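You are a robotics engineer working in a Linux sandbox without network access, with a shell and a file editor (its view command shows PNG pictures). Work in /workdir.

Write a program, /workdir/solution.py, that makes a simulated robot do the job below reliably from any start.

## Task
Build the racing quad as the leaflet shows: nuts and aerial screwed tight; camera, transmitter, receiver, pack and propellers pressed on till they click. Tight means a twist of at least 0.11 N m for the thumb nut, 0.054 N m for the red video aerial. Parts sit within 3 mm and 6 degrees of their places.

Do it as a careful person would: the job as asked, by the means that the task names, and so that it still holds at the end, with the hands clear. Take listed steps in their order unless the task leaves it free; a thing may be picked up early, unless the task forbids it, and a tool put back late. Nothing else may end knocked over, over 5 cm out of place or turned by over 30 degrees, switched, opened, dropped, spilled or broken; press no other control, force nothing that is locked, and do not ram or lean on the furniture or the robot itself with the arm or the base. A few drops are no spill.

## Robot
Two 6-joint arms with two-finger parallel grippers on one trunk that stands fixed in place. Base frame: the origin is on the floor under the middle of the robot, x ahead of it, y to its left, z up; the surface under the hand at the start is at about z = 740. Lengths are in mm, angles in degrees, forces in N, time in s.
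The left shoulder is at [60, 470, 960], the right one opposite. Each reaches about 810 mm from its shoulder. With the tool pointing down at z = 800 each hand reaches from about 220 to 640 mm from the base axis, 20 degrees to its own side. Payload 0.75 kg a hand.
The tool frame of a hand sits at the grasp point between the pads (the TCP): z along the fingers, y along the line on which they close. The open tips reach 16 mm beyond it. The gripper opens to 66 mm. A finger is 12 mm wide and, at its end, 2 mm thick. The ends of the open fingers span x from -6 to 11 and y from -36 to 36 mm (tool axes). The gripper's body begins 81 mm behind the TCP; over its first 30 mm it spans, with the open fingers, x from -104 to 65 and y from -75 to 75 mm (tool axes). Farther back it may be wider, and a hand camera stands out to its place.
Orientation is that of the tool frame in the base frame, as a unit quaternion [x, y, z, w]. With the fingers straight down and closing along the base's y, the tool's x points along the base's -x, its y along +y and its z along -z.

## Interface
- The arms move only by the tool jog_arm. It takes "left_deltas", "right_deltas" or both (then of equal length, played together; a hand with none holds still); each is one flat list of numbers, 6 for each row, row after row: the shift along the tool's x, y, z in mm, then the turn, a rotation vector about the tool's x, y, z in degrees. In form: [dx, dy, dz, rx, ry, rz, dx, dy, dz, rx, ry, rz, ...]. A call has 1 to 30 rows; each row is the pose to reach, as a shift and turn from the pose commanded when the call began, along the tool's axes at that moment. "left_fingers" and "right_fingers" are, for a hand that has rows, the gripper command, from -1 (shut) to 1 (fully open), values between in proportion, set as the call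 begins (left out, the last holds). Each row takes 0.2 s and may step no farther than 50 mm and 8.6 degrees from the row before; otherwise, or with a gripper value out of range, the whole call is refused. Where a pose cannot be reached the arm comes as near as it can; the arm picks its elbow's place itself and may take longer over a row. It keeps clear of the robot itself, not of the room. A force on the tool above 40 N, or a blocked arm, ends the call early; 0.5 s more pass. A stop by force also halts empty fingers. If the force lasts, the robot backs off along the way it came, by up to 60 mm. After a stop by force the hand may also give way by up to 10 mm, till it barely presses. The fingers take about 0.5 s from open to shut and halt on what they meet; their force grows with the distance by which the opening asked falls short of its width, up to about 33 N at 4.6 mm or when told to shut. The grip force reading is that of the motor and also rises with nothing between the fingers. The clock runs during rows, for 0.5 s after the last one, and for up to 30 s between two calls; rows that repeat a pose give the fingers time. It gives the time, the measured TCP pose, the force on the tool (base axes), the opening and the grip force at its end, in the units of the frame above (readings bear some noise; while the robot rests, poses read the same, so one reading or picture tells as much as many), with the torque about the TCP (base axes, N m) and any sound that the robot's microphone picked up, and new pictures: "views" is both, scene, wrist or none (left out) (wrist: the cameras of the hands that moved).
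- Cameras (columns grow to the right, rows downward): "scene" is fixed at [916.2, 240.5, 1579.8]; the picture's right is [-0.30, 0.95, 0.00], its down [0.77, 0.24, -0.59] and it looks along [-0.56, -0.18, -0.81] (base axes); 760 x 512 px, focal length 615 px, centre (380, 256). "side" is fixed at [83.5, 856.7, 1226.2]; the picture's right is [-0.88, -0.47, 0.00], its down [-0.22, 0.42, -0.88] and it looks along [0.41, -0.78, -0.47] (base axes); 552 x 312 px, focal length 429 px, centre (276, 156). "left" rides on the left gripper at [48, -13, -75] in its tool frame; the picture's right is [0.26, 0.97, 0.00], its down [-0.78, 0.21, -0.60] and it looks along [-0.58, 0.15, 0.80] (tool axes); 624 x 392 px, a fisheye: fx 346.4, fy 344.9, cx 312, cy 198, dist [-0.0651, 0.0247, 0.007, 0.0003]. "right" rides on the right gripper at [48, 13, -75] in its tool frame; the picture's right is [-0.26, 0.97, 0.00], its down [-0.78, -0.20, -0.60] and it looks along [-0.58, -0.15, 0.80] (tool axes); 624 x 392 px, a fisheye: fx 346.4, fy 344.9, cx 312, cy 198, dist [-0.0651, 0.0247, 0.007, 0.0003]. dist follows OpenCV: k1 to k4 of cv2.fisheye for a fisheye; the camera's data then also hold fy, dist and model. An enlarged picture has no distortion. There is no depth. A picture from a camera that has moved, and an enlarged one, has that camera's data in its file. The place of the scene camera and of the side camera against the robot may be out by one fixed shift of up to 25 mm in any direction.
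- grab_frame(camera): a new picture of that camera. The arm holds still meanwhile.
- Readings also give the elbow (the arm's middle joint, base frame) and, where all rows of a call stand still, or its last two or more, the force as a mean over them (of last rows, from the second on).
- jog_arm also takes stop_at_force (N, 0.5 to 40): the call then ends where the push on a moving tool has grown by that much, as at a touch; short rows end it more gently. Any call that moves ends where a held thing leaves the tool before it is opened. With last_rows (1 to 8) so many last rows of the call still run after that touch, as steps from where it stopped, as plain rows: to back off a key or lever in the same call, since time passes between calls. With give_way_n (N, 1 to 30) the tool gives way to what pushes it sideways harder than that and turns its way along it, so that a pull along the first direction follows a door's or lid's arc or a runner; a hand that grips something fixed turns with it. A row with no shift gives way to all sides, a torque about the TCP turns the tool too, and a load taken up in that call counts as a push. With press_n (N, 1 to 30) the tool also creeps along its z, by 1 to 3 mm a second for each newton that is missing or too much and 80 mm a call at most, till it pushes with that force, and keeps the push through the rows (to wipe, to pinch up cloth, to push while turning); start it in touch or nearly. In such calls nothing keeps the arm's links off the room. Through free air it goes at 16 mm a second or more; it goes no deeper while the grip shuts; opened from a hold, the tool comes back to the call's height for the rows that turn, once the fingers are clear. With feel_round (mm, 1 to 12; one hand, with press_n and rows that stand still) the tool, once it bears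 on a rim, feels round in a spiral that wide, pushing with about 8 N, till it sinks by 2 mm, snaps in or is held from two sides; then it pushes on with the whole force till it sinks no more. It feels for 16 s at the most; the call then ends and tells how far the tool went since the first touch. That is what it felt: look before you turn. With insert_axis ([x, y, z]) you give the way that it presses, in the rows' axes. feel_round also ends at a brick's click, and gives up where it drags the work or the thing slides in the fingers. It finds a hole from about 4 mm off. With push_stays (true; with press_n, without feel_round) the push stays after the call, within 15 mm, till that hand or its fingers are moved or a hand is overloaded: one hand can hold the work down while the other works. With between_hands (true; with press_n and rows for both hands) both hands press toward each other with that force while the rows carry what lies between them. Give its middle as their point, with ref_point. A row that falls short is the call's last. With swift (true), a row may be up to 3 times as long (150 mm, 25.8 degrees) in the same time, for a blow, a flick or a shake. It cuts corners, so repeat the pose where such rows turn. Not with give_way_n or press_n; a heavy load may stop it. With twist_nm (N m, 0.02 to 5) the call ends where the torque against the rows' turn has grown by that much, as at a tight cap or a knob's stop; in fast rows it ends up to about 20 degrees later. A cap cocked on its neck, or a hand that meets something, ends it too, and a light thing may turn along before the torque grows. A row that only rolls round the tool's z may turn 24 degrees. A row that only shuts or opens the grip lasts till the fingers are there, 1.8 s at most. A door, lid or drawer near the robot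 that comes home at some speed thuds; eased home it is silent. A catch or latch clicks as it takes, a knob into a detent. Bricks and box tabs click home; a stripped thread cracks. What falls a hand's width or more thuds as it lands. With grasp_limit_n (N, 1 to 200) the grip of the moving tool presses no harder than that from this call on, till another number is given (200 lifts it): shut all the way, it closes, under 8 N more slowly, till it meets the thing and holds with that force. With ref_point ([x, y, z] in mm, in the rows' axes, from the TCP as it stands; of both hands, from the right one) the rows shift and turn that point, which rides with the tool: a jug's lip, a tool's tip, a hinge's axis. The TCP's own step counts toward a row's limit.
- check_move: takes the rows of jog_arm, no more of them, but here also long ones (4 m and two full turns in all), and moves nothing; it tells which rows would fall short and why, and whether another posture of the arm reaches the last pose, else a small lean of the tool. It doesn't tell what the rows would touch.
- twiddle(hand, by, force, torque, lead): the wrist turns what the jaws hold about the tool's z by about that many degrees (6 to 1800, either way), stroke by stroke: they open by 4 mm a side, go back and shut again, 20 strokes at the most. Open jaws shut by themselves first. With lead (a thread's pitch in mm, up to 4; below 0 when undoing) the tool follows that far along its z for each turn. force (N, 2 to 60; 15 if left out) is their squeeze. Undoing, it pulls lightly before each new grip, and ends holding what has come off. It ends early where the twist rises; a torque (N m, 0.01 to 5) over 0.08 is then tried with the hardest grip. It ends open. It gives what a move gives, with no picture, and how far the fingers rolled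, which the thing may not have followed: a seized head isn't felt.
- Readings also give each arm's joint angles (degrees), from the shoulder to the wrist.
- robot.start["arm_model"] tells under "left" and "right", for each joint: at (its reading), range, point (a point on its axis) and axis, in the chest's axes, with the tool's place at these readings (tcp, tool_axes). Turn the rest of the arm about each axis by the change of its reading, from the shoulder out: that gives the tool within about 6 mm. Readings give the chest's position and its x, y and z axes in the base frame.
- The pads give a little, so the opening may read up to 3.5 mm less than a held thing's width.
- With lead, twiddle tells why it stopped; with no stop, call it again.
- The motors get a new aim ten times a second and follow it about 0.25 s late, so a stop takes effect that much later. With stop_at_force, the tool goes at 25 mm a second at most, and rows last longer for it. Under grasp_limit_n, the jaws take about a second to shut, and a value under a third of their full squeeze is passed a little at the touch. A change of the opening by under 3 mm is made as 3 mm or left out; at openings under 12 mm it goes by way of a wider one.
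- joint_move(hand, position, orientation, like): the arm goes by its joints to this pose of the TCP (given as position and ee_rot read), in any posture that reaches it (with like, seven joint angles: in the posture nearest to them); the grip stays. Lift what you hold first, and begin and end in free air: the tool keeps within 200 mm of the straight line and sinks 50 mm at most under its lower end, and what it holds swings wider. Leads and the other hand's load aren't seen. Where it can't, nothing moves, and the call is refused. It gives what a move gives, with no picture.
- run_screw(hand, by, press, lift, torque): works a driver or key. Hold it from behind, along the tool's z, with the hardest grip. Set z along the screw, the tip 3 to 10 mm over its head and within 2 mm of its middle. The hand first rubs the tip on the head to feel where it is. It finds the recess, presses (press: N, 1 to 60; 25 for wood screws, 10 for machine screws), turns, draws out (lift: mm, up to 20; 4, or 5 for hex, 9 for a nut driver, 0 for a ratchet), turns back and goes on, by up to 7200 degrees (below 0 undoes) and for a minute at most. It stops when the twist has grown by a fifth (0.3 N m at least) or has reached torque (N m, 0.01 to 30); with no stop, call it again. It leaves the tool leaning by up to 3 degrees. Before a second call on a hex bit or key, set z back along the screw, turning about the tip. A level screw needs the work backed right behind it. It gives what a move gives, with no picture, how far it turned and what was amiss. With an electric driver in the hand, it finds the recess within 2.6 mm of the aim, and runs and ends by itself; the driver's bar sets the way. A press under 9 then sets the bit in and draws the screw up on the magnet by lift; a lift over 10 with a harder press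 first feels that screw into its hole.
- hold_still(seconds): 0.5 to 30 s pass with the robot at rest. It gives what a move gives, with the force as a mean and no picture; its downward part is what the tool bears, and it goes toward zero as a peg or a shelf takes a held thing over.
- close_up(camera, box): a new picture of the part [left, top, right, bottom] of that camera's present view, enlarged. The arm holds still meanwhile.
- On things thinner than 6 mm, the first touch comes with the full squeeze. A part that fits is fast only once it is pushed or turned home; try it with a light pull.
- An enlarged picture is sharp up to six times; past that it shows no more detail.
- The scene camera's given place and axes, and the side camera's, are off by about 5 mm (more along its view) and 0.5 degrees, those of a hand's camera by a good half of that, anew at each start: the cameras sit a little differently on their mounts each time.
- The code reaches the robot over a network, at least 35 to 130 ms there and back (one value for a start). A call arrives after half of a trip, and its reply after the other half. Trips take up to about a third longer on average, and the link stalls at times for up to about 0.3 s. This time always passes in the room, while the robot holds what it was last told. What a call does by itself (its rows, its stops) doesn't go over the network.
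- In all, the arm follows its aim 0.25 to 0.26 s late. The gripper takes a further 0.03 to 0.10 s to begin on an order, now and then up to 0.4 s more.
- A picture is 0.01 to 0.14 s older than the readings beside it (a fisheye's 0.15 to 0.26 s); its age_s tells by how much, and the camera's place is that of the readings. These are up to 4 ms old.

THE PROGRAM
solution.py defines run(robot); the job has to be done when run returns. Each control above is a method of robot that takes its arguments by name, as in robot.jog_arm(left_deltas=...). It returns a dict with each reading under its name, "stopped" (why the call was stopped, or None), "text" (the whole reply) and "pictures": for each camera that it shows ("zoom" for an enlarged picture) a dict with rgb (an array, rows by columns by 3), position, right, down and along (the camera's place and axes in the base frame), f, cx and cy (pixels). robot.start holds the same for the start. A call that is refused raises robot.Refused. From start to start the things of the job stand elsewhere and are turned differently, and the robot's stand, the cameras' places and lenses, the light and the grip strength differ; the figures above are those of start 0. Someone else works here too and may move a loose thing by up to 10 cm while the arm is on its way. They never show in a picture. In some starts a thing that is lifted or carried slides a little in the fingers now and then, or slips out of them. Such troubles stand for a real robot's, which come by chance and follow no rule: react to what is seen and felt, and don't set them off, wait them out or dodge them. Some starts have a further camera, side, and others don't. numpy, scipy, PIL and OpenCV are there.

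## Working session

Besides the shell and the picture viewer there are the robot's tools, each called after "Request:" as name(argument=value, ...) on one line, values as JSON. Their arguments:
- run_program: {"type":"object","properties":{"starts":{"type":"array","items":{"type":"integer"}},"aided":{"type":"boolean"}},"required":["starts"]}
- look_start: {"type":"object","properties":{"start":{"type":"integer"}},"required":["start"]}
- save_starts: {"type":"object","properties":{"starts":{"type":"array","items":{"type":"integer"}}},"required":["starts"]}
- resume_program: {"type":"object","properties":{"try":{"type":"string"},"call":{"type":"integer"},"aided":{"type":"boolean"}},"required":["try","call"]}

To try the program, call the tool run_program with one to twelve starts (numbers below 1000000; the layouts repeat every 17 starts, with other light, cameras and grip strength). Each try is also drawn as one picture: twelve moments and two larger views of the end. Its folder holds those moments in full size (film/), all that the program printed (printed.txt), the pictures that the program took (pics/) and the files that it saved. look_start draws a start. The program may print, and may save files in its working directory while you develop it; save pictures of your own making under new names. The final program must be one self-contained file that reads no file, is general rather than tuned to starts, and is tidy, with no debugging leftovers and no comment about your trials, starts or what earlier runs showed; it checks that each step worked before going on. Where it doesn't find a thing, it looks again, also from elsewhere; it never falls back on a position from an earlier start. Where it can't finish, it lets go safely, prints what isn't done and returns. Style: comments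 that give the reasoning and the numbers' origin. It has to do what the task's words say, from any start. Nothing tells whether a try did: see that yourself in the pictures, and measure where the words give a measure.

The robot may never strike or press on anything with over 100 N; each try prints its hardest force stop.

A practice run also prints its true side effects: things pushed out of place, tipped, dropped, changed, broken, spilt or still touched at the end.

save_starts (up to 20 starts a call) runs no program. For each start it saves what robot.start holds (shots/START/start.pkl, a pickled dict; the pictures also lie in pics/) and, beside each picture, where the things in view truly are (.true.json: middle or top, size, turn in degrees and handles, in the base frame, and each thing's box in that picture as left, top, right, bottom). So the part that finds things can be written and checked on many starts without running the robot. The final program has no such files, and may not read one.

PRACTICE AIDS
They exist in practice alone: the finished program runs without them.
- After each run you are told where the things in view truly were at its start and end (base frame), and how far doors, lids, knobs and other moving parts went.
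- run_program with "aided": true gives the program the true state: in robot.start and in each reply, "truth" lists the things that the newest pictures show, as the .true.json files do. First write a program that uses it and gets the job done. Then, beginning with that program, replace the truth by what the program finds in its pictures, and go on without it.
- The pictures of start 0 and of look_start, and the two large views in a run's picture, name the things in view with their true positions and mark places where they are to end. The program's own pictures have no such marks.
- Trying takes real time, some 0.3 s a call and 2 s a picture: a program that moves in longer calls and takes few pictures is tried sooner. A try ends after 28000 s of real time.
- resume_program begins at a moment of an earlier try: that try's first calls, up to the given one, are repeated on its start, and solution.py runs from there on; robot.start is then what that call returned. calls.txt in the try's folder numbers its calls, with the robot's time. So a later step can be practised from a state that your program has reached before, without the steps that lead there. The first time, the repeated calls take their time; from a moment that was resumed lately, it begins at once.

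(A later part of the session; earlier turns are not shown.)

```bash
cd /workdir && cat src/k_plan.py src/i_kit.py src/f_kinematics.py
```

```text
# ============================================================================
# Planning.  A part often cannot go to its seat in one grip: it lies on its
# side, or only the other arm reaches the seat.  So the cheapest chain of grips
# is sought, with the part set down on bare mat in between.
# ============================================================================
Plan = collections.namedtuple("Plan", "cost arm grip start goal direct")
RELAY = 3.0                             # the cost of one more setting down


def awkwardness(arm, tools):
    """A cost for each pose of the tool; infinite where the arm cannot be there, and 40 mm higher."""
    q = arm.calibration.joints(tools, 0)
    room = np.minimum(leeway(q), leeway(arm.calibration.joints(shift(0, 0, 40) @ tools, 0)) + 2)
    lean = np.degrees(np.arccos(np.clip(-tools[..., 2, 2], -1, 1)))
    dip = np.degrees(np.arccos(np.clip(-(tools[..., :3, :3] @ arm.mount[:3, 2])[..., 2], -1, 1)))
    # A nearly straight elbow or wrist moves coarsely, and a camera that looks along the bench sees little.
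    cost = (lean / 40) ** 2 + (dip / 70) ** 4 + (np.maximum(36 - q[..., 2] + CRANK, 0) / 12) ** 2 \
        + (np.maximum(35 - q[..., 4], 0) / 15) ** 2 + (np.maximum(15 - room, 0) / 12) ** 2
    return np.where(room > 4, cost, np.inf)


def grip_costs(arms, kind, poses, relief, slack=3.0):
    """The cost of each grip (last index) for each arm (middle index) on a part in each of these poses."""
    grips = kind.grips
    costs = np.full((len(poses), len(arms), len(grips.tools)), np.inf)
    down = np.einsum("ki,gij->kgj", poses[:, 2, :3], grips.tools[:, :3, :3])
    usable = (down[..., 2] < -0.6) & (np.abs(down[..., 1]) < 0.45) & np.isfinite(grips.costs)
    k, g = np.nonzero(usable)
    tools = poses[k] @ grips.tools[g]
    each = np.stack([awkwardness(arm, tools) for arm in arms], 1) + (grips.costs[g] + 5 * down[k, g, 1] ** 2)[:, None]
    reached = np.nonzero(np.isfinite(each).any(1))[0]
    for part in np.array_split(reached, len(reached) // 300 + 1):
        each[part] += relief.crowding(tools[part], grips.widths[g[part]], slack)[:, None]
    costs[k, :, g] = each
    return costs


def free_spots(bench, thing, arms, aside):
    """Poses on bare mat in which to set a part down: for each turn, the best for both arms and for either.

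    A part that is to stay 'aside' keeps out of the square that the finished quad fills.
    """
    kind, poses = thing.kind, []
    free = bench.bare & (bench.heights(bench.known(thing)) <= MAT)
    if aside:
        free[:, np.abs(np.arange(Relief.LOW[1], Relief.HIGH[1]) - bench.middle[1]) < 135] = False
    room = cv2.distanceTransform(cv2.morphologyEx(free.astype(np.uint8), cv2.MORPH_OPEN, np.ones((5, 5), np.uint8)),
                                 cv2.DIST_L2, 3)
    places = np.stack(np.meshgrid(*(m + np.arange(-h, h, 12) for m, h in zip(bench.middle, MAT_HALF)), [MAT]), -1)
    places = places.reshape(-1, 3)
    far = np.array([np.linalg.norm(places - arm.shoulder, axis=1) for arm in arms])
    wishes = [np.maximum(far.max(0), 540)] + [np.abs(d - 480) + 0.3 * far.max(0) for d in far]
    # Set down upright, or lying as it does, or on a flat side.
    rests = [rest for rest in kind.rests if rest[2, 2] > 0.99 or kind is not AERIAL and (
        np.abs(rest[2, :3]).max() > 0.98 and rest[2, 2] > -0.5 or kind.tilt_between(rest[2, :3], thing.T[2, :3]) < 20)]
    for rest in rests:
        for turn in range(0, 360, 20) if kind.turns or rest[2, 2] < 0.99 else (0,):
            T = pose(rot(Z, turn)) @ rest
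            least = room.take(Relief.cells(places[:, None] + apply(T, kind.shape.edge_points[:60]))).min(1)
            for wish, count in zip(wishes, (3, 1, 1)):
                worth = np.where(least > 9, 3 * np.minimum(least, 35) - wish, -np.inf)
                for _ in range(count):
                    best = worth.argmax()
                    if np.isfinite(worth[best]):
                        poses.append(shift(places[best]) @ T)
                        worth[np.linalg.norm(places - places[best], axis=1) < 90] = -np.inf
    return np.reshape(poses, (-1, 4, 4))


def first_grips(arms, thing, relief):
    """The poses that a lying part may have once the fingers have shut on it, and the grips' costs for each.

    Fingers that close askew turn a loose part into line with them: about the vertical
    if it has the room, and a tall part also about a level axis.
    """
    kind, T = thing.kind, thing.T
    turns = [(Z, a) for a in ((0,) if kind in (NUT, AERIAL, PURPLE, GREEN) else (0, -14, 14, -28, 28))]
    tips = [(X, 0)] + [(axis, a) for axis in T[:3, :3].T if abs(axis[2]) < 0.5 for a in (-20, 20)] * (kind is PACK)
    centre, points = apply(T, kind.balance), kind.shape.edge_points[:300]
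    least = min(relief.over(apply(T, points), 2), 0) - 1
    turns = [turn for turn in turns if relief.over(apply(about(centre, rot(*turn)) @ T, points), 2) > least]
    starts = np.array([about(centre, rot(*turn) @ rot(*tip)) @ T for turn in turns for tip in tips])
    extras = np.array([(turn[1] ** 2 + tip[1] ** 2) / 100 for turn in turns for tip in tips])
    return starts, grip_costs(arms, kind, starts, relief) + extras[:, None, None]


def plan(bench, arms, thing, seat=None, without=()):
    """The first leg of the cheapest way to a seat, or with none to a place aside."""
    kind, relief = thing.kind, bench.relief(thing, *without)
    grips = kind.grips
    starts, firsts = first_grips(arms, thing, relief)
    first = firsts.min(0)
    for tool in thing.failed:
        first += 2.5 * (np.abs(grips.tools[:, :3, :3] - tool[:3, :3]).max((1, 2)) < 0.25)
    aside = seat is None
    goals = free_spots(bench, thing, arms, True) if aside else seat.goals()
    last = grip_costs(arms, kind, goals, relief, 3.0 if aside else 0.5)
    if not np.isfinite(first).any() or not np.isfinite(last).any():
        return None
    # The grip at the seat counts most, since that is where precision is needed.
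    last *= 1 if aside else 1.5
    ahead = last.min(0)
    if (first + ahead).min() < first.min() + ahead.min() + RELAY:
        spots = np.zeros((0, 4, 4))
    else:
        spots = free_spots(bench, thing, arms, False)
    take = grip_costs(arms, kind, spots, relief)
    # Let go up to 20 degrees short of lying flat, a part drops the rest of the way.
    shorts = [(grips.rolled(k), 0.5 * k * k) for k in ((-2, -1, 0, 1, 2) if kind is not AERIAL else (0,))]
    leave = np.min([take[..., index] + cost for index, cost in shorts], 0)
    via = np.full((len(spots) + 1, *ahead.shape), np.inf)
    for _ in range(3):
        via[:-1] = leave + RELAY + (take + np.minimum(ahead, via.min(0))).min((1, 2))[:, None, None]
    total = first + np.minimum(ahead, via.min(0))
    if not np.isfinite(total).any():
        return None
    a, g = np.unravel_index(total.argmin(), total.shape)
    start = starts[firsts[:, a, g].argmin()]
    if ahead[a, g] <= via[:, a, g].min():
        return Plan(total[a, g], arms[a], g, start, goals[last[:, a, g].argmin()], True)
    k = via[:, a, g].argmin()
    index = min(shorts, key=lambda short: take[k, a, short[0][g]] + short[1])[0]
    return Plan(total[a, g], arms[a], g, start, spots[k] @ grips.tools[index[g]] @ inv(grips.tools[g]), False)


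# ============================================================================
# The parts, and where each may be gripped.
# ============================================================================
FINGERS = {side: finger(side) for side in (-1, 1)}
PAD = np.array([2.5, 0, 12.0])          # the middle of what touches: 4 mm behind the tips, in the tool's frame


class Grips:
    """All the ways to hold a shape: poses of the tool in the shape's frame, widths and costs.

    A row names the middle between two faces, their axis, their distance and a cost.
    The axis None stands for every diameter of something that is round about z.
    Each grip comes once more 2 mm shallower, for where the tips would meet the ground.
    """

    STEP = 10

    def __init__(self, shape, rows):
        tools, extras = [], []
        for (centre, axis, width, cost), shallow in itertools.product(rows, (0, 1)):
            for y in spin(2, np.arange(10 * shallow, 360, 20)) @ Y if axis is None else (axis, -axis):
                z = np.array([rot(y, a) @ (X if y[2] else Z) for a in range(5 * shallow, 360, self.STEP)])
                R = np.stack([np.cross(y, z), np.tile(y, (len(z), 1)), z], -1)
                tools.append(pose(R, centre - R @ (PAD + 2 * shallow * Z)))
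                extras += [(width, cost + 0.6 * shallow)] * len(z)
        self.tools, (self.widths, self.costs) = np.concatenate(tools), np.array(extras, float).T
        points = np.r_[shape.face_points[:250], shape.vertices]
        self.costs[self._pinched(apply(inv(self.tools), points), self.widths[:, None])] = np.inf

    @staticmethod
    def _pinched(points, widths):
        """Whether the fingers would close on something other than the faces, or the body meet the part."""
        x, y, z = np.moveaxis(points, -1, 0)
        cuts = np.array(FINGER_CUTS[::-1]).T
        x0, x1, y0 = (np.interp(z, cuts[0], column) for column in cuts[1:4])
        return ((z < 17) & (x > x0 - 1) & (x < x1 + 1) & (np.abs(y) - widths / 2 > y0 + 1.2) | (z < -55)).any(1)

    def rolled(self, steps):
        """For each grip, the index of the one that comes in so many steps farther round its axis."""
        count, index = 360 // self.STEP, np.arange(len(self.tools))
        return index - index % count + (index + steps) % count


BASE = Kind("base plate", base_plate(), "red", (0, 0, -3))
MOTOR_ARM = Kind("motor arm", motor_arm(), "red", (80, 0, 9), grips=[
    ((36, 0, 3), Y, 13.1, 0), ((62, 0, 3), Y, 13.1, 0.2), ((72, 0, 3), Y, 13.1, 0.4),
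    ((MOTOR, 0, 16), None, 24.1, 1.5), ((62, 0, 3), Z, 6.5, 2)])
CONTROLLER = Kind("speed controller", speed_controller(), "green", (2, 0, 4.5), grips=[
    ((0, 0, 6), Y, 42, 0), ((6, 0, 5.5), X, 54, 1.5)])
FLIGHT = Kind("flight controller", flight_controller(), "blue", (0, 0, 4.5), grips=[
    ((0, 0, 6), Y, 42.2, 0), ((0, 0, 5.5), X, 42, 1.5)])
CAMERA = Kind("camera", nose_camera(), "red", (-1, 0, 12), grips=[
    ((0, 0, 18), Y, 19, 0), ((0, 0, 12), Y, 19, 0.1), ((-4.45, 0, 15), X, 27.9, 0.6), ((0, 0, 12), Z, 24, 0.3)])
TRANSMITTER = Kind("transmitter", transmitter(), "gold", (0.5, 0, 8), grips=[
    ((0, 0, 11), Y, 24, 0), ((0, 0, 11), X, 22.2, 0), ((0, 0, 8), Y, 24, 0.1), ((0, 0, 8), X, 22.2, 0.1),
    ((SOCKET, 0, 23.5), None, 5.8, 1.5)])
TOP = Kind("top plate", top_plate(), "orange", (0, 0, 2), grips=[
    ((4, 0, 9.5), Y, 41.2, 0), ((0, 0, 2), Y, 56.2, 1), ((-12, 0, 9.5), Y, 41.2, 0.5), ((20, 0, 9.5), Y, 41.2, 0.5)])
NUT = Kind("thumb nut", thumb_nut(), "gold", (0, 0, 5.525), 0, True, grips=[((0, 0, 6.8), None, 13.8, 0)], least=0.57)
PACK = Kind("pack", race_pack(), "yellow", (0.5, 0, 13), grips=[
    ((0, 0, 18), Y, 34, 0), ((-16, 0, 18), Y, 34, 1), ((16, 0, 18), Y, 34, 1), ((0, 0, 13), Y, 34, 0.3),
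    ((0, 0, 13), Z, 26, 0.3)])
RECEIVER = Kind("receiver", receiver(), "cream", (0, 0, 6), 4, grips=[((0, 0, 8), X, 22, 0), ((0, 0, 8), Y, 22, 0)])
AERIAL = Kind("aerial", aerial(), "red", (0, 0, 36), 0, grips=[((0, 0, 63), None, 18, 0)])
PURPLE, GREEN = (Kind(colour + " propeller", propeller(colour, pitch), colour, (0, 0, 4.45), 2, True,
                      grips=[((0, 0, 6.3), X, 12.8, 0)]) for colour, pitch in (("purple", -21), ("green", 21)))
KIT = [TOP, PACK, AERIAL, FLIGHT, CONTROLLER, CAMERA, TRANSMITTER, RECEIVER] + 2 * [PURPLE, GREEN] \
    + 4 * [MOTOR_ARM, NUT]


# ============================================================================
# The arm: waist, shoulder and elbow, then roll, pitch and roll at the wrist.
# Lengths and limits are those of robot.start["arm_model"].
# ============================================================================
UPPER = np.array([59.55, 0, 300.0])
FORE, HAND = 300.0, 199.8
CRANK = np.degrees(np.arctan2(UPPER[0], UPPER[2]))     # the elbow's angle with the arm straight
LOWEST = np.array([-175, -104, CRANK + 13, -175, 12, -175])
HIGHEST = np.array([175, 70, 178, 175, 126, 175])


def chain(q):
    """The tool's pose, and each joint's axis and a point on it, all from the shoulder."""
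    R, p, axes, points = np.eye(3), np.zeros(q.shape[:-1] + (3,)), [], []
    for j, (axis, link) in enumerate(zip((2, 1, 1, 2, 1, 2), (0 * Z, UPPER, FORE * Z, 0 * Z, 0 * Z, HAND * Z))):
        R = R @ spin(axis, q[..., j])
        axes.append(R[..., axis])
        points.append(p)
        p = p + R @ link
    return pose(R, p), np.stack(axes, -2), np.stack(points, -2)


def jacobian(q, point=None):
    """The turn (radians) and the move of a point of the tool for one degree of each joint."""
    T, axes, points = chain(q)
    point = T[..., :3, 3] if point is None else point
    columns = np.concatenate([axes, np.cross(axes, point[..., None, :] - points)], -1)
    return np.radians(np.swapaxes(columns, -1, -2))


def solve_joints(T):
    """The angles that reach poses given from the shoulder, elbow up; NaN where too far."""
    R = T[..., :3, :3]
    x, y, z = np.moveaxis(T[..., :3, 3] - HAND * R[..., 2], -1, 0)
    upper = norm(UPPER)
    cos = (x * x + y * y + z * z - upper ** 2 - FORE ** 2) / (2 * upper * FORE)
    bend = np.arccos(np.where(np.abs(cos) < 1, cos, np.nan))
    waist, elbow = np.degrees(np.arctan2(y, x)), np.degrees(bend) + CRANK
    lift = np.arctan2(np.hypot(x, y), z) - np.arctan2(FORE * np.sin(bend), upper + FORE * cos)
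    lift = np.degrees(lift) - CRANK
    M = spin(1, -lift - elbow) @ spin(2, -waist) @ R
    wrist = [np.arctan2(M[..., 1, 2], M[..., 0, 2]), np.arccos(np.clip(M[..., 2, 2], -1, 1)),
             np.arctan2(M[..., 2, 1], -M[..., 2, 0])]
    return np.stack([waist, lift, elbow, *np.degrees(wrist)], -1)


def leeway(q):
    """The degrees left to the nearest limit; far below 0 for a pose that is out of reach."""
    return np.nan_to_num(np.minimum(q - LOWEST, HIGHEST - q).min(-1), nan=-999)


def weights_on(q):
    """Roughly the torque (N m) that the arm's own weight puts on each joint."""
    T, axes, points = chain(q)
    elbow, wrist = points[..., 2, :], points[..., 3, :]
    masses = ((1, 0.8, 0.6 * elbow), (2, 0.5, (elbow + wrist) / 2), (5, 0.9, wrist + 100 * T[..., :3, 2]))
    return sum(kg * 0.00981 * (np.cross(at[..., None, :] - points, -Z) * axes).sum(-1) * (np.arange(6) <= last)
               for last, kg, at in masses)


class Calibration:
    """What lies between an arm's readings and the truth, learnt from its camera's fixes.

    Each joint is off by a constant, by its load and a little by its own angle;
    the shoulder stands and leans a little amiss, and so does the camera.
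    """

    SPREAD = np.r_[np.full(6, 3.0), np.full(6, 0.5), np.full(12, 0.35), np.full(3, 0.5), np.full(3, 8.0),
                   np.full(3, 0.4), np.full(3, 1.5)]
    MIDDLE = np.array([0, 30, 70, 0, 70, 0.0])
    ROUGH = np.diag(np.r_[np.radians([0.12] * 3), [0.45] * 3] ** 2)     # what the model leaves over

    def __init__(self, shoulder, mount):
        self.shoulder, self.mount = shoulder, mount
        self.x, self.covariance = np.zeros(len(self.SPREAD)), np.diag(self.SPREAD ** 2)
        self.fixes = []

    def _terms(self, q):
        a = np.radians(q - self.MIDDLE)
        return np.stack([np.ones_like(q), weights_on(q), np.sin(a), np.cos(a) - 1], -2)

    def _offsets(self, q):
        return (self._terms(q) * self.x[:24].reshape(4, 6)).sum(-2)

    @property
    def _base(self):
        return pose(exp_rot(np.radians(self.x[24:27])), self.shoulder + self.x[27:30])

    @property
    def flange(self):
        """The tool's frame, as the camera sees the fingers, against the arm's last link."""
        return pose(exp_rot(np.radians(self.x[30:33])), self.x[33:36])

    def tool(self, q):
        return self._base @ chain(q + self._offsets(q))[0] @ self.flange

    def joints(self, T, rounds=3):
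        """The readings at which the tool is truly there; with no rounds, good to a degree or two."""
        true = solve_joints(inv(self._base) @ T @ inv(self.flange))
        q = true - self._offsets(self.MIDDLE)
        for _ in range(rounds):
            q = true - self._offsets(q)
        return q

    def _slopes(self, q):
        """The camera's poses at these readings, and how each unknown moves them."""
        tool = self.tool(q)
        camera = tool @ self.mount
        eye = camera[:, :3, 3]
        J = jacobian(q + self._offsets(q), eye - self._base[:3, 3])
        blocks = [(J[:, :, None, :] * self._terms(q)[:, None]).reshape(len(q), 6, 24)]
        for frame in (pose(None, np.tile(self._base[:3, 3], (len(q), 1))), tool):
            axes = np.swapaxes(frame[:, :3, :3], 1, 2)
            turn = np.radians(np.concatenate([axes, np.cross(axes, (eye - frame[:, :3, 3])[:, None])], 2))
            blocks += [np.swapaxes(b, 1, 2) for b in (turn, np.concatenate([0 * axes, axes], 2))]
        return camera, np.concatenate(blocks, 2)

    def doubt(self, q):
        """The covariance of the camera's pose at a reading."""
        J = self._slopes(q[None])[1][0]
        return J @ self.covariance @ J.T + self.ROUGH

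    def learn(self, rounds=2, slack=0.0):
        """Fit all fixes.  Their x and y count to the nearest square, and less with slack (mm)."""
        q, seen, noise = (np.array(column) for column in zip(*self.fixes))
        information = np.linalg.inv(noise + self.ROUGH + np.diag([0, 0, 0, 1, 1, 0]) * slack ** 2)
        prior = np.diag(self.SPREAD ** -2)
        for k in range(rounds):
            camera, J = self._slopes(q)
            miss = gap(seen, camera)
            miss[:, 3:5] = wrap(miss[:, 3:5], PITCH)
            size = np.einsum("ni,nij,nj->n", miss, information, miss)
            weighted = information / (1 + size / max(15, 2 * np.median(size)))[:, None, None] @ J
            self.covariance = np.linalg.inv(prior + np.einsum("nia,nib->ab", J, weighted))
            self.x = self.x + self.covariance @ (np.einsum("nia,ni->a", weighted, miss) - prior @ self.x)
        return miss

    def begin(self):
        """The first fit: by turn and height alone, then with the grid's phase that suits best."""
        miss = self.learn(6, slack=1000)
        self.x[27:29] += np.angle(np.exp(2j * np.pi * miss[:, 3:5] / PITCH).sum(0)) / (2 * np.pi) * PITCH
        for slack in (5, 2, 0):
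            miss = self.learn(3, slack)
        return miss
```

```bash
cd /workdir && cat src/l_look.py
```

```text
# ============================================================================
# Getting about and looking: the survey, close looks, and the search for what
# is not where it was.
# ============================================================================
DOWN = np.diag([-1.0, 1, -1])           # the fingers down, the camera on the side away from the robot
# For each picture of an arm's survey: its aim from the mat's middle (y to the arm's own side),
# its distance, and how far it looks aside from the shoulder's line and off the vertical.
SURVEY = [(-150, 380, 290, -10, 22), (-30, 320, 300, 50, 32), (100, 380, 300, 10, 25), (100, 190, 310, 20, 28),
          (-30, 230, 290, -50, 30), (-150, 190, 290, 25, 22), (-150, 0, 300, -15, 25), (-30, 90, 300, 35, 32),
          (90, 10, 320, 0, 30)]


def mat_in_scene(data):
    """Roughly the middle of the mat: where a rectangle of its size is bluer than the wood around."""
    picture = Picture(data, pose(np.array([data[k] for k in ("right", "down", "along")]).T, data["position"]))
    places = np.dstack(np.meshgrid(np.arange(160, 820, 4.0), np.arange(-680, 680, 4.0), [MAT], indexing="ij"))
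    pixels = picture.project(places)[0]
    red, green, blue = np.moveaxis(lookup(picture.rgb.astype(np.float32), pixels), -1, 0)
    seen = (picture.inside(pixels) & (green > 70)).astype(np.float32)
    tint = np.clip((blue - red) / (green + 20), -0.4, 0.1) * seen
    inner, outer = (np.array([cv2.boxFilter(layer, -1, tuple(int(n) for n in (MAT_HALF[::-1] + rim) / 2), normalize=False)
                              for layer in (tint, seen)]) for rim in (0, 36))
    contrast = inner[0] / (inner[1] + 50) - (outer - inner)[0] / ((outer - inner)[1] + 50)
    contrast[(np.abs(places[..., :2] - (480, 0)) > (110, 200)).any(-1)] = -np.inf
    return places.reshape(-1, 3)[contrast.argmax(), :2]


def widened(covariance, lever):
    """The covariance of a pose anew for a point so far away."""
    return carry(lever) @ covariance @ carry(lever).T


class Lookout:
    """Both arms and the bench: it moves the hands about and keeps track of the parts."""

    def __init__(self, robot):
        self.arms = [Arm(robot, "left"), Arm(robot, "right")]
        self.bench = Bench(mat_in_scene(robot.start["pictures"]["scene"]))
        self.parked = set()

    # ---------------------------------------------------------------- travel
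    def park(self, arm):
        """Up and back beside its own shoulder, where the other arm never comes."""
        if arm not in self.parked:
            self._go(arm, arm.joints(pose(DOWN, (300, 430 * arm.sign, 1040))), 0)
            self.parked.add(arm)

    def travel(self, arm, goal, opening=None):
        if leeway(goal) < -1:
            return False
        for other in self.arms:
            if other is not arm:
                self.park(other)
        self.parked.discard(arm)
        return self._go(arm, goal, 3, opening)

    def _go(self, arm, goal, rest, opening=None):
        """By the joints, and as low as is safe: straight up at both ends, then the shoulder raised if need be."""
        relief = self.bench.relief(arm.held)
        load = apply(arm.in_hand, arm.held.shape.edge_points[:150]) if arm.held else None
        width = max(arm.width, opening or 0)

        def lift(q):
            ways = [arm.joints(shift(0, 0, height) @ arm.tool_at(q)) for height in (15, 30, 45, 60)]
            ways = np.array([q] + [way for way in ways if leeway(way) > 0])
            clear = relief.passes(arm.calibration.tool(ways), width, load)
            return list(ways[:clear.argmax() + 1 if clear.any() else None])

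        up, down = lift(arm.q), lift(goal)[::-1]
        for raised in (0, 2, 4, 6, 9, 12, 16, 20):
            across = np.linspace(up[-1], down[0], 30) - raised * np.eye(6)[1]
            if relief.passes(arm.calibration.tool(across), width, load).all():
                break
        options = {} if opening is None else {arm.side + "_fingers": 2 * opening / OPEN - 1}
        return arm.follow(up[1:] + [across[0], across[-1]] + down, 26 if arm.held else 38, rest, **options)

    def viewpoint(self, arm, target, distance, wish=None, earlier=()):
        """Joint angles for a picture of the target: along the wish, or else unlike the earlier pictures."""
        ray = unit((-0.42, 0.13 * arm.sign, 0.9))       # it passes well clear of the open fingers
        turn, dip, roll = (a.ravel() for a in np.meshgrid(
            np.arange(0, 360, 15), (20, 26, 32, 39, 47, 55), np.arange(-135, 181, 45)))
        R = spin(2, turn) @ spin(1, -dip) @ spin(2, roll) @ DOWN @ align(ray, Z)
        tools = pose(R, target - R @ (arm.mount[:3, 3] + distance * ray))
        q = arm.calibration.joints(tools, 0)
        cost = np.abs(q - arm.q).max(1) / 90 + (np.maximum(15 - leeway(q), 0) / 10) ** 2
        if wish is None:
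            # Straight down, the lamps glare in the parts' tops.
            cost += ((dip - 30) / 16) ** 2
            for picture in earlier:
                apart = np.degrees(np.arccos(np.clip(R @ ray @ unit(target - picture.camera[:3, 3]), -1, 1)))
                cost += (np.maximum(45 - apart, 0) / 14) ** 2
        else:
            cost += 150 * (1 - R @ ray @ wish) + np.abs(roll) / 90
        order = np.argsort(np.where(leeway(q) > 5, cost, np.inf))[:min(200, (leeway(q) > 5).sum())]
        order = order[self.bench.relief().passes(tools[order], OPEN)] if len(order) else order
        return arm.joints(tools[order[0]]) if len(order) else None

    # ------------------------------------------------------------ calibration
    def measure_fingers(self, arm):
        """The camera sits a little off its given place; the fingers in its picture tell by how much."""
        arm.fingers(22)
        arm.send([arm.aim] * 3)
        picture = arm.zoom(apply(arm.tool, (0, 0, 5)), 55)
        picture.camera, picture.blockers = EYE, []
        pair = Shape([s for side in (-1, 1) for s in finger(side, arm.width).solids[:2]], 1)
        only = pair.edge_points[:, 2] > -20
        found = fit(pair, inv(arm.mount), [picture], belief(0.4, 2.5), 5, most=1000, only=only)
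        if found.edges > 0.4:
            arm.calibration.mount = inv(found.T)
        return found.edges > 0.4

    def survey(self, arm):
        """Pictures of this arm's half of the bench."""
        pictures = []
        for x, y, distance, aside, dip in SURVEY:
            target = np.r_[self.bench.middle + (x, y * arm.sign), MAT]
            wish = rot(Z, heading(target - arm.shoulder) + aside * arm.sign) @ rot(Y, -dip) @ -Z
            q = self.viewpoint(arm, target, distance, wish)
            if q is not None and self.travel(arm, q, OPEN):
                pictures.append(arm.zoom())
        return pictures

    def calibrate(self, arm, pictures):
        """Learn the arm's errors from the grid in its first pictures, and give these their true cameras."""
        calibration = arm.calibration
        for round_ in range(3):
            fixes = []
            for picture in pictures:
                picture.camera = calibration.tool(picture.q) @ arm.mount
                grid = Grid(picture)
                prior = np.linalg.inv(calibration.doubt(picture.q)) / (4 if round_ == 1 else 1)
                found = grid.usable and (grid.track(picture.camera, prior) if round_ else grid.search(picture.camera))
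                if found:
                    fixes.append((picture.q, found[0], np.linalg.inv(found[1] + belief(30, 100))))
                    picture.camera = found[0]
            if len(fixes) < 4:
                return False
            calibration.fixes = fixes
            calibration.learn(3) if round_ else calibration.begin()
        return True

    def begin(self):
        """Calibrate both arms, tie them together by the base plate, and find the parts."""
        pictures, bench = [], self.bench
        for arm in self.arms:
            mine = []
            for attempt in range(3):
                for x in (-20, 70):
                    q = self.viewpoint(arm, np.r_[bench.middle + (x, 150 * arm.sign), MAT], 260)
                    if attempt or q is None or self.travel(arm, q) and self.measure_fingers(arm):
                        break
                mine += self.survey(arm)
                wide = 70 + 60 * attempt
                found = self.calibrate(arm, mine) and find_all(
                    [BASE], mine, bench.middle - (wide + 60, wide), bench.middle + (wide + 60, wide), bench.on_mat, [])
                if found:
                    break
            else:
                return False
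            base = found[0][1].T
            if bench.base.T is None:
                self.bench = bench = Bench(base[:2, 3], base)
            # The grid leaves each arm's world in doubt by whole squares.
            step = np.r_[PITCH * np.round((bench.base.T - base)[:2, 3] / PITCH), 0]
            arm.calibration.shoulder = arm.calibration.shoulder + step
            for picture in mine:
                picture.camera = shift(step) @ picture.camera
            pictures += mine
        self.recognise(pictures, *bench.box)
        if len(bench.loose()) < len(KIT):
            pictures = self.sweep() + pictures[::2]
            self.recognise(pictures, *bench.box)
        bench.note_clutter(pictures)
        return True

    # ---------------------------------------------------------------- looking
    def snap(self, arm, target=None, radius=70.0, host=None, free=True):
        """A picture whose camera is placed by the grid, and then by the edges of a thing whose pose is known.

        'Free' pictures, taken with the hand touching nothing, also better the calibration.
        """
        picture = arm.zoom(target, radius)
        doubt = arm.calibration.doubt(arm.q) * (2 if free else 9)
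        grid = Grid(picture, self.bench.on_mat)
        found = grid.usable and grid.track(picture.camera, np.linalg.inv(doubt))
        if found:
            picture.camera, information = found
            doubt = np.linalg.inv(information + np.linalg.inv(doubt))
            if free:
                arm.calibration.fixes.append((arm.q, picture.camera, np.linalg.inv(information + belief(30, 100))))
                arm.calibration.learn(1)
        if host:
            held = [(arm.held.shape, picture.camera @ inv(arm.mount) @ arm.in_hand)] if arm.held else []
            others = nearby(host.shape, host.T, self.bench.others(host, arm.held)) + held
            doubt = widened(doubt, host.centre - picture.camera[:3, 3]) + np.linalg.inv(belief(0.3, 0.4))
            picture.host = fit(host.shape, host.T, [picture], np.linalg.inv(doubt), 2.5, others, 900)
            if picture.host.edges > 0.35:
                picture.camera = host.T @ inv(picture.host.T) @ picture.camera
        arm.truly(picture.camera)
        return picture

    def nearest(self, point):
        """The arm for a look at a point: the nearer one, or the one that is out if it is nearly as near."""
        def effort(arm):
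            return max(norm(point - arm.shoulder), 660) - 30 * (arm not in self.parked)

        return min((arm for arm in self.arms if not arm.held), key=effort)

    def look(self, target, radius, count, distance, earlier=(), arm=None, host=None):
        """So many pictures of a place, from different sides."""
        arm, pictures = arm or self.nearest(target), []
        for _ in range(count):
            for farther in (0, 40, 90):
                q = self.viewpoint(arm, target, distance + farther, earlier=[*earlier, *pictures])
                if q is not None:
                    break
            if q is not None and self.travel(arm, q, OPEN):
                pictures.append(self.snap(arm, target, radius, host))
        return pictures

    def recognise(self, pictures, low, high):
        """Check the loose parts that these pictures show within a box, and find those that are missing."""
        bench = self.bench
        for thing in bench.loose():
            points = apply(thing.T, thing.shape.face_points[:30])
            if (low < thing.centre[:2]).all() and (thing.centre[:2] < high).all() \
                    and sum(picture.shows(points).mean() for picture in pictures) > 1.5 \
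                    and not best_fit(thing.kind, [thing.T], pictures, bench.others(thing)):
                bench.lose(thing)
        missing = [thing for thing in bench.things if thing.T is None]
        for kind, found in find_all([thing.kind for thing in missing], pictures, low, high, bench.on_mat, bench.others()):
            thing = min((thing for thing in missing if thing.kind is kind and thing.T is None),
                        key=lambda thing: norm((thing.last - found.T)[:3, 3]))
            thing.T = bench.rested(kind, found.T, 3.5)
            bench.explain(thing)

    def inspect(self, thing, arm=None):
        """Measure a loose part from near by.  False if it is not there."""
        kind, pictures = thing.kind, []
        radius = max(thing.shape.radius + 20, 55)
        for count in (3 if kind.aliases[3:] else 2, 2):
            pictures += self.look(thing.centre, radius, count, max(165, 2.4 * radius), pictures, arm)
            others = self.bench.others(thing)
            found = pictures and best_fit(kind, [thing.T], pictures, others, True)
            if not found:
                found = pictures and find_all([kind], pictures, thing.centre[:2] - 70, thing.centre[:2] + 70,
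                                              self.bench.on_mat, others)
                found = found and found[0][1]
            if found and found.quality > 0.5:
                break
        if not found:
            self.bench.lose(thing)
            return False
        found = fit(thing.shape, found.T, pictures, belief(3, 1.5), 1.5, nearby(thing.shape, found.T, others), 900)
        thing.T = self.bench.rested(kind, found.T, 1.2)
        return True

    def search(self, thing):
        """Look for a part round its last place, on top of other things too, and then all over the bench."""
        bench, kind = self.bench, thing.kind
        low, high = bench.box
        last = apply(thing.last, thing.shape.centre)
        if last[2] > 0:
            pictures = []
            for dx, dy in ((0, 0), (-55, -55), (-55, 55), (55, 55), (55, -55)):
                target = np.r_[np.clip(last[:2] + (dx, dy), low + 50, high - 60), MAT]
                pictures += self.look(target, 200, 1, 250, pictures[-2:])
            self.recognise(pictures, np.maximum(last[:2] - 150, low), np.minimum(last[:2] + 150, high))
            if thing.T is None:
                pictures += self.look(np.r_[last[:2], MAT + 25], 110, 3, 190)
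                found = find_fallen(kind, thing.last, pictures, bench.on_mat, bench.others())
                note(what='fallen', q=found and found.quality, T=found and found.T)
                thing.T = found and found.T
        if thing.T is None:
            self.recognise(self.sweep(), low, high)
        return thing.T is not None

    def sweep(self):
        """Pictures of the whole bench, nearer than those of the survey."""
        pictures = []
        for arm in sorted(self.arms, key=lambda arm: arm in self.parked):
            for x, y in itertools.product((-150, -20, 100), (390, 280, 170, 50)):
                target = np.r_[self.bench.middle + (x, (440 - y if x == -20 else y) * arm.sign), MAT]
                pictures += self.look(target, 200, 1, 250, pictures[-2:], arm)
        return pictures
```

```bash
cd /workdir && cat src/j_bench.py src/c_models.py
```

```text
# ============================================================================
# What lies on the bench, and how much room it leaves a hand.
# ============================================================================
MAT_HALF = np.array([150.0, 390.0])     # the jig is in the middle of the mat
LEAFLET = 172.0                         # this far behind the jig's middle it rises, leaning away at 45 degrees


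class Thing:
    """A part: its pose (None while it is not known) and, once it is mounted, its seat."""

    def __init__(self, kind, T=None):
        self.kind, self.shape, self.T, self.seat = kind, kind.shape, T, None
        self.last = shift(0, 0, -999)   # where it was when it went missing
        self.fresh = True               # it still lies where it was first seen
        self.failed = []                # grips that did not work

    @property
    def centre(self):
        return apply(self.T, self.shape.centre)


def skin(solids, step):
    """Points about a step apart all over the sides of four-sided solids."""
    points = []
    for solid in solids:
        for face in solid.faces:
            a, b, c, d = solid.vertices[list(face)]
            u, v = (np.linspace(0, 1, int(max(norm(p), norm(q)) / step) + 2)[:, None]
                    for p, q in ((b - a, c - d), (d - a, c - b)))
            points.append(((1 - v[:, None]) * (a + u * (b - a)) + v[:, None] * (d + u * (c - d))).reshape(-1, 3))
    return np.unique(np.concatenate(points).round(1), axis=0)


FINGER_SKIN = np.r_[skin(FINGERS[1].solids[:1], 5.5), skin(FINGERS[1].solids[1:], 11)]
BODY_SKIN = skin([Solid("black", rect(*box[:4]), *box[4:]) for box in BODY_BOXES], 22)
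SLACK = 5.0                             # each open finger stands this far off the part


class Relief:
    """The height of everything, on a 1 mm grid, with its outlines grown by several margins."""

    LOW, HIGH = np.array([0, -660]), np.array([900, 660])
    MARGINS = (2, 4, 7, 16)

    def __init__(self, heights):
        self.maps = {}
        for k in range(1, self.MARGINS[-1] + 1):
            heights = cv2.dilate(heights, cv2.getStructuringElement(cv2.MORPH_CROSS if k % 2 else cv2.MORPH_RECT, (3, 3)))
            if k in self.MARGINS:
                self.maps[k] = heights

    @classmethod
    def cells(cls, points):
        size = cls.HIGH - cls.LOW
        x, y = (np.clip(points[..., k] + (0.5 - cls.LOW[k]), 0, size[k] - 1).astype(np.int32) for k in (0, 1))
        return x * size[1] + y

    def over(self, points, margin):
        """The least height of each set of points over the relief."""
        return (points[..., 2] - self.maps[margin].take(self.cells(points))).min(-1)

    def finger_room(self, tools, openings, margins=(2,)):
        """The least height of the fingers over the relief, for each pose and each margin."""
        local = FINGER_SKIN + np.minimum(openings, OPEN)[:, None, None] / 2 * Y
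        local = np.concatenate([local, local * (1, -1, 1)], 1).astype(np.float32)
        points = local @ np.swapaxes(tools[:, :3, :3], 1, 2).astype(np.float32) + tools[:, None, :3, 3].astype(np.float32)
        cells = self.cells(points)
        return [(points[..., 2] - self.maps[margin].take(cells)).min(-1) for margin in margins]

    def crowding(self, tools, widths, least):
        """A cost for each pose of a hand round so wide a part; infinite without room for the least slack."""
        cost = np.full(len(tools), np.inf)
        body = apply(tools.astype(np.float32), BODY_SKIN)
        free = np.nonzero(self.over(body, 7) > 3)[0]
        tight = self.finger_room(tools[free], widths[free] + 2 * least)[0]
        free, tight = free[tight > 0.8], tight[tight > 0.8]
        wide = np.array(self.finger_room(tools[free], widths[free] + 2 * SLACK, self.MARGINS[:3]))
        cost[free] = 0.6 * np.maximum(2 - tight, 0) + (1.5, 1, 0.4) @ (wide < 0.5) \
            + 0.1 * np.clip(12 - self.over(body[free], 16), 0, 12)
        return cost

    def opening(self, tool, width, least):
        """How wide to open round a part: by the full slack if there is room."""
        openings = np.minimum(width + 2 * np.linspace(SLACK, least, 4), OPEN)
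        clear = self.finger_room(np.array([tool] * 4), openings)[0] > 0.5
        return float(openings[clear.argmax() if clear.any() else -1])

    def passes(self, tools, width, load=None):
        """For each pose, whether a hand and the points that it carries are well clear of everything."""
        fingers = FINGER_SKIN + width / 2 * Y
        points = np.r_[BODY_SKIN, fingers, fingers * (1, -1, 1), np.zeros((0, 3)) if load is None else load]
        return self.over(apply(tools, points), 16) > 14


class Bench:
    """The base plate in its jig, the parts, and the fixed things around them."""

    def __init__(self, middle, base=None):
        self.base = Thing(BASE, base)
        self.things = [Thing(kind) for kind in KIT]
        self.middle = np.array(middle)
        places = np.dstack(np.meshgrid(*map(np.arange, Relief.LOW, Relief.HIGH), indexing="ij"))
        x, y = np.moveaxis(places, -1, 0)
        self.ground = np.where(self.on_mat(places), MAT, TABLE).astype(np.float32)
        behind = (x > self.middle[0] + LEAFLET) & (np.abs(y - self.middle[1]) < 220)
        self.ground[behind] += x[behind] - self.middle[0] - LEAFLET + 5
        # The robot's own platform, and the column of each arm.
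        self.ground[x < 165] = 865
        self.ground[np.hypot(x - 60, np.abs(y) - 470) < 105] = 1000
        self.bare = self.on_mat(places)
        self.strange = np.zeros_like(self.bare)

    def on_mat(self, points):
        return (np.abs(points[..., :2] - self.middle) < MAT_HALF).all(-1)

    @property
    def box(self):
        """Where parts may lie: from the table's near edge to the leaflet, and 80 mm past the mat's ends."""
        return self.middle - (215, MAT_HALF[1] + 80), self.middle + (LEAFLET, MAT_HALF[1] + 80)

    def known(self, *but):
        return [thing for thing in [self.base] + self.things if thing.T is not None and thing not in but]

    def loose(self):
        return [thing for thing in self.things if thing.T is not None and not thing.seat]

    def lose(self, thing):
        thing.last, thing.T, thing.seat, thing.fresh = thing.T, None, None, False

    def move(self, thing, T):
        """Give a thing a new pose, and take along what is mounted on it."""
        for other in self.things:
            if other.seat and other.seat.host is thing:
                self.move(other, T @ inv(thing.T) @ other.T)
        thing.T = T

    def others(self, *but):
        return [(thing.shape, thing.T) for thing in self.known(*but)]

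    def heights(self, things):
        heights = np.where(self.strange, np.maximum(self.ground, MAT + 12), self.ground)
        for thing in things:
            points = apply(thing.T, np.r_[thing.shape.face_points, thing.shape.edge_points])
            np.maximum.at(heights.reshape(-1), Relief.cells(points), points[:, 2])
        return heights

    def footprint(self, things):
        """How far these things stand out from the ground."""
        return Relief(self.heights(things) - self.heights([]))

    def relief(self, *but):
        return Relief(self.heights(self.known(*but)))

    def rested(self, kind, T, within):
        """The pose laid flat on the mat or the table, if no corner has to move more than so much for it."""
        corners = apply(T, kind.shape.vertices)
        flat = kind.settled(T, MAT if self.on_mat(apply(T, kind.balance)) else TABLE)
        return flat if np.linalg.norm(apply(flat, kind.shape.vertices) - corners, axis=1).max() < within else T

    def vacate(self, thing):
        """A part has left its place: the mat is bare there, unless the part stood on a rest or a pin."""
        under = self.footprint([thing])
        if thing.kind is AERIAL and thing.fresh or thing.T[2, 2] > 0.998 and thing.T[2, 3] > MAT + 5 and thing.fresh:
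            self.ground[under.maps[2] > 0] = thing.T[2, 3] + (0 if thing.kind in (MOTOR_ARM, TOP) else 10)
        else:
            self.bare |= (under.maps[16] > 0) & (self.ground == MAT)
        thing.fresh = False

    def note_clutter(self, pictures):
        """Whatever is seen on the mat and is no part is a rest or a pin, up to 12 mm high."""
        volume = Volume(pictures, *self.box, self.on_mat, self.others(), MAT + 12)
        back = np.c_[np.eye(2)[::-1], Relief.LOW - volume.low[:2]] / volume.STEP[0]
        bare, seen, wood = (cv2.warpAffine(
            volume.level(z, channel)[1], back, self.ground.shape[::-1], flags=cv2.INTER_LINEAR | cv2.WARP_INVERSE_MAP)
            for z, channel in ((MAT, -2), (MAT, -1), (MAT + 7, HUES.index("wood"))))
        inner = cv2.erode(self.bare.astype(np.uint8), np.ones((17, 17), np.uint8)) > 0
        parts = self.footprint(self.known())
        self.ground[inner & (wood > 0.5) & (parts.maps[2] == 0)] = MAT + 8
        self.strange = inner & (seen > 0.6) & (bare < 0.55 * seen) & (parts.maps[16] == 0)
        self.bare &= bare > 0.45

    def explain(self, thing):
        """A part that is found late may be what was taken for clutter."""
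        self.strange &= self.footprint([thing]).maps[16] == 0


# ============================================================================
# The kit, measured from close pictures against the mat's 20 mm grid.  Each part
# is drawn as it sits in the finished quad: x to the tail, z up, z = 0 its foot.
# ============================================================================
UNDER = pose(rot(X, 180))
STACK, PEG = 15.25, 28.35               # the tall and the short pins, on the diagonals
POST_X, POST_Y, POST_TOP = 54.2, 21.0, 29.0
NOSE_SEAT, TAIL_SEAT = -67.3, 72.3
MOTOR, SOCKET = 95.0, 4.5               # the motor along its arm, the socket on the transmitter


def pin(radius, low, high, x=0.0, y=0.0):
    """A steel pin with a chamfered tip."""
    return [rod("steel", radius, low, high - 2.2, x, y),
            rod("steel", radius, high - 2.2, high, x, y, top=radius - 1)]


def base_plate():
    """The base plate in its wooden jig; z = 0 is the plate's top."""
    items = [Solid("carbon", rect(-82.5, 88.5, -27.1, 27.1, 5), -3, 0),
             Solid("carbon", rect(-35.2, 35.2, -35.2, 35.2, 5), -3, 0), Mark("any", disc(6.9), 0)]
    for s in (-1, 1):
        items += [Mark("any", rect(s * 36.2, s * 48.2, -6.9, 6.9, 3), 0),
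                  Solid("wood", rect(-10, 10, s * 35.7, s * 43.7), -9, 0)]
    items += [Solid("wood", rect(x, x + 8, -12, 12), -9, 0) for x in (-91, 89)]
    for sx, sy in SIGNS:
        items += pin(1.85, 0, 27, sx * STACK, sy * STACK) + pin(1.85, 0, 9, sx * PEG, sy * PEG)
        x, y = sx * POST_X, sy * POST_Y
        items += [rod("red", 3, 0, POST_TOP, x, y)] + pin(2, POST_TOP, 41, x, y)
        for middle, a, b, high in ((NOSE_SEAT, 10, 10, 6), (TAIL_SEAT, 11.35, 12.35, 7)):
            x, y = middle + sx * a, sy * b
            items += [Solid("orange", rect(x, x + sx * 2.4, y - sy * 4.4, y + sy * 2.4), 0, high),
                      Solid("orange", rect(x - sx * 4.4, x + sx * 2.4, y, y + sy * 2.4), 0, high)]
    return Shape(items, 1.5)


def motor_arm():
    """x runs from the inner hole to the motor; the foot under the motor reaches the mat."""
    return Shape([
        Solid("white", rect(-7.5, MOTOR, -6.55, 6.55, 2), 0, 5, side="pale"),
        rod("white", 14, 0, 5, MOTOR, side="pale"),
        Solid("black", rect(28.7, 84, -1.7, 1.7), 5, 6.5),
        Solid("black", rect(44.8, 54.6, -6.8, 6.8), -0.3, 6.6),
        rod("orange", 7, -9, 0, MOTOR, top=9), rod("black", 11, 5, 8, MOTOR),
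        rod("steel", 12.05, 8, 17.4, MOTOR), rod("red", 12.05, 17.4, 22.1, MOTOR), *pin(1.5, 22.1, 30.2, MOTOR)
    ] + [Mark("black", disc(2.15, hole), z, at) for hole in (0, 18.5) for z, at in ((5, EYE), (0, UNDER))])


def grommets():
    return [item for sx, sy in SIGNS for item in (
        rod("black", 3.95, 0, 9, sx * STACK, sy * STACK), Mark("black", disc(2.15, sx * STACK, sy * STACK), 9))]


def speed_controller():
    return Shape(grommets() + [
        Solid("green", rect(-21, 21, -21, 21, 3), 3.6, 5.1), Solid("pale", rect(-8.7, 8.7, -21, 21), 5.1, 8.5),
        Solid("yellow", rect(19, 33, -8, 8), 0.7, 8.5, bevel=0.6)])


def flight_controller():
    arrow = [(-18.5, 0), (-12, -6), (-12, -2.2), (-5.5, -2.2), (-5.5, 2.2), (-12, 2.2), (-12, 6)]
    return Shape(grommets() + [
        Solid("blue", rect(-21, 21, -21, 21, 3), 3.6, 5.1), Solid("black", rect(-2, 10, -6, 6), 5.1, 6),
        Mark("white", arrow, 5.1)
    ] + [Solid("white", rect(-8, 8, s * 15, s * 21.1), 0.5, 8.6, side="pale") for s in (-1, 1)])


def nose_camera():
    return Shape([Solid("red", rect(-9.5, 9.5, -9.5, 9.5), 0, 24, bevel=1.1),
                  rod("black", 6.6, 9.5, 18.4, at=pose(rot(Y, -90), (0, 0, 15)), bevel=0.5)], 0.8)


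def transmitter():
    return Shape([
        Solid("steel", rect(-11.1, 11.1, -12, 12), 0, 13.9, bevel=0.5),
        Solid("gold", disc(4.3, SOCKET, 0, 6), 13.9, 17.8), rod("gold", 2.9, 17.8, 25.4, SOCKET),
        rod("gold", 2.9, 25.4, 27, SOCKET, top=1.9)
    ] + [Solid("steel", rect(-10, -3.4, y - 0.7, y + 0.7), 13.9, 16.5, faint=True)
         for y in (-10.3, -6.5, -2.2, 2.2, 6.5, 10.3)], 0.8)


def top_plate():
    return Shape([
        Solid("white", rect(-63.2, 62.2, -28.1, 28.1, 5), 0, 3, side="pale"),
        Solid("orange", rect(-54, -46, -4, 4), 3, 8, bevel=0.6), Mark("any", rect(44.2, 56, -7.9, 7.9, 3), 3)
    ] + [Solid("orange", rect(x, x + 2.5, -9.2, 9.2), 3, 9, bevel=0.6) for x in (-34.2, 39.7)]
        + [Solid("orange", rect(-20, 28, s * 17.6, s * 20.6), 3, 11.9, bevel=0.6) for s in (-1, 1)]
        + [Mark("any", disc(2.25, sx * POST_X, sy * POST_Y), z, at) for sx, sy in SIGNS
           for z, at in ((3, EYE), (0, UNDER))], 1.5)


def thumb_nut():
    """Its flat ends mirror the lamps, so they may have any colour, and its flutes the pale mat."""
    return Shape([rod("any", 6.9, 0, 11.05, side="brass"), Mark("any", disc(2.25), 11.05),
                  Mark("any", disc(2.25), 0, UNDER)], 0.6)


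def race_pack():
    return Shape([
        Solid("yellow", rect(-35, 35, -17, 17), 0, 26, bevel=2.2),
        Solid("black", rect(35, 45, -6.9, 6.9), 14, 22, bevel=0.6)
    ] + [Mark("black", rect(s * 21, s * 26.8, -15, 15), 26) for s in (-1, 1)], 1.3)


def receiver():
    return Shape([Solid("white", rect(-11, 11, -11, 11), 0, 9, bevel=1, side="pale"),
                  Solid("cream", rect(-10, 10, -10, 10), 9, 13, bevel=0.4, side="pale"),
                  Mark("pale", disc(6), 13)], 0.8)


def aerial():
    return Shape([rod("gold", 5.9, 0, 12.7), rod("gold", 5.9, 12.7, 14.2, top=4.8),
                  rod("black", 2.3, 14.2, 55), rod("red", 9, 55, 71), rod("red", 9, 71, 74.1, top=6)], 1)


def propeller(colour, pitch):
    """The blades lie along y; each is near enough a flat leaf, pitched about its length."""
    leaf = np.array([(3.2, 6), (6.6, 21), (6.8, 31), (4.6, 43.5), (1.2, 51.3)])
    leaf = np.r_[leaf, leaf[::-1] * (-1, 1)]
    blades = [Solid(colour, leaf, -0.2, 0.2, at=pose(rot(Z, a) @ rot(Y, pitch), (0, 0, 4.5))) for a in (0, 180)]
    return Shape([rod(colour, 6.4, 0, 8.9), Mark("black", disc(1.7), 8.9)] + blades, 1)


# The hand, measured by the other hand's camera.  Cuts through the finger on the
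# tool's +y side, its tip in the plane y = 0: z, then the ranges of x and of y.
FINGER_CUTS = [(16, -2.3, 7.3, -0.3, 1.05), (-22, -17.9, 14.6, 4, 18), (-32, -22.5, 18, 5, 22),
               (-44, -28, 27, 6.5, 25), (-70, -26, 24, 7, 25)]
# The rail, the small camera, the motor, the housing behind it and the wrist: ranges of x, y and z.
BODY_BOXES = [(-24, 32, -77, 77, -98, -68), (30, 68, -27, 27, -90, -64), (-42, 28, -28, 28, -132, -90),
              (-108, -40, -28, 28, -138, -88), (-38, 38, -38, 38, -225, -130)]


def finger(side, opening=0.0):
    def cut(row):
        return rect(row[1], row[2], side * (row[3] + opening / 2), side * (row[4] + opening / 2))

    return Shape([Solid("black", cut(b), b[0], a[0], cut(a)) for a, b in zip(FINGER_CUTS, FINGER_CUTS[1:])], 1)
```

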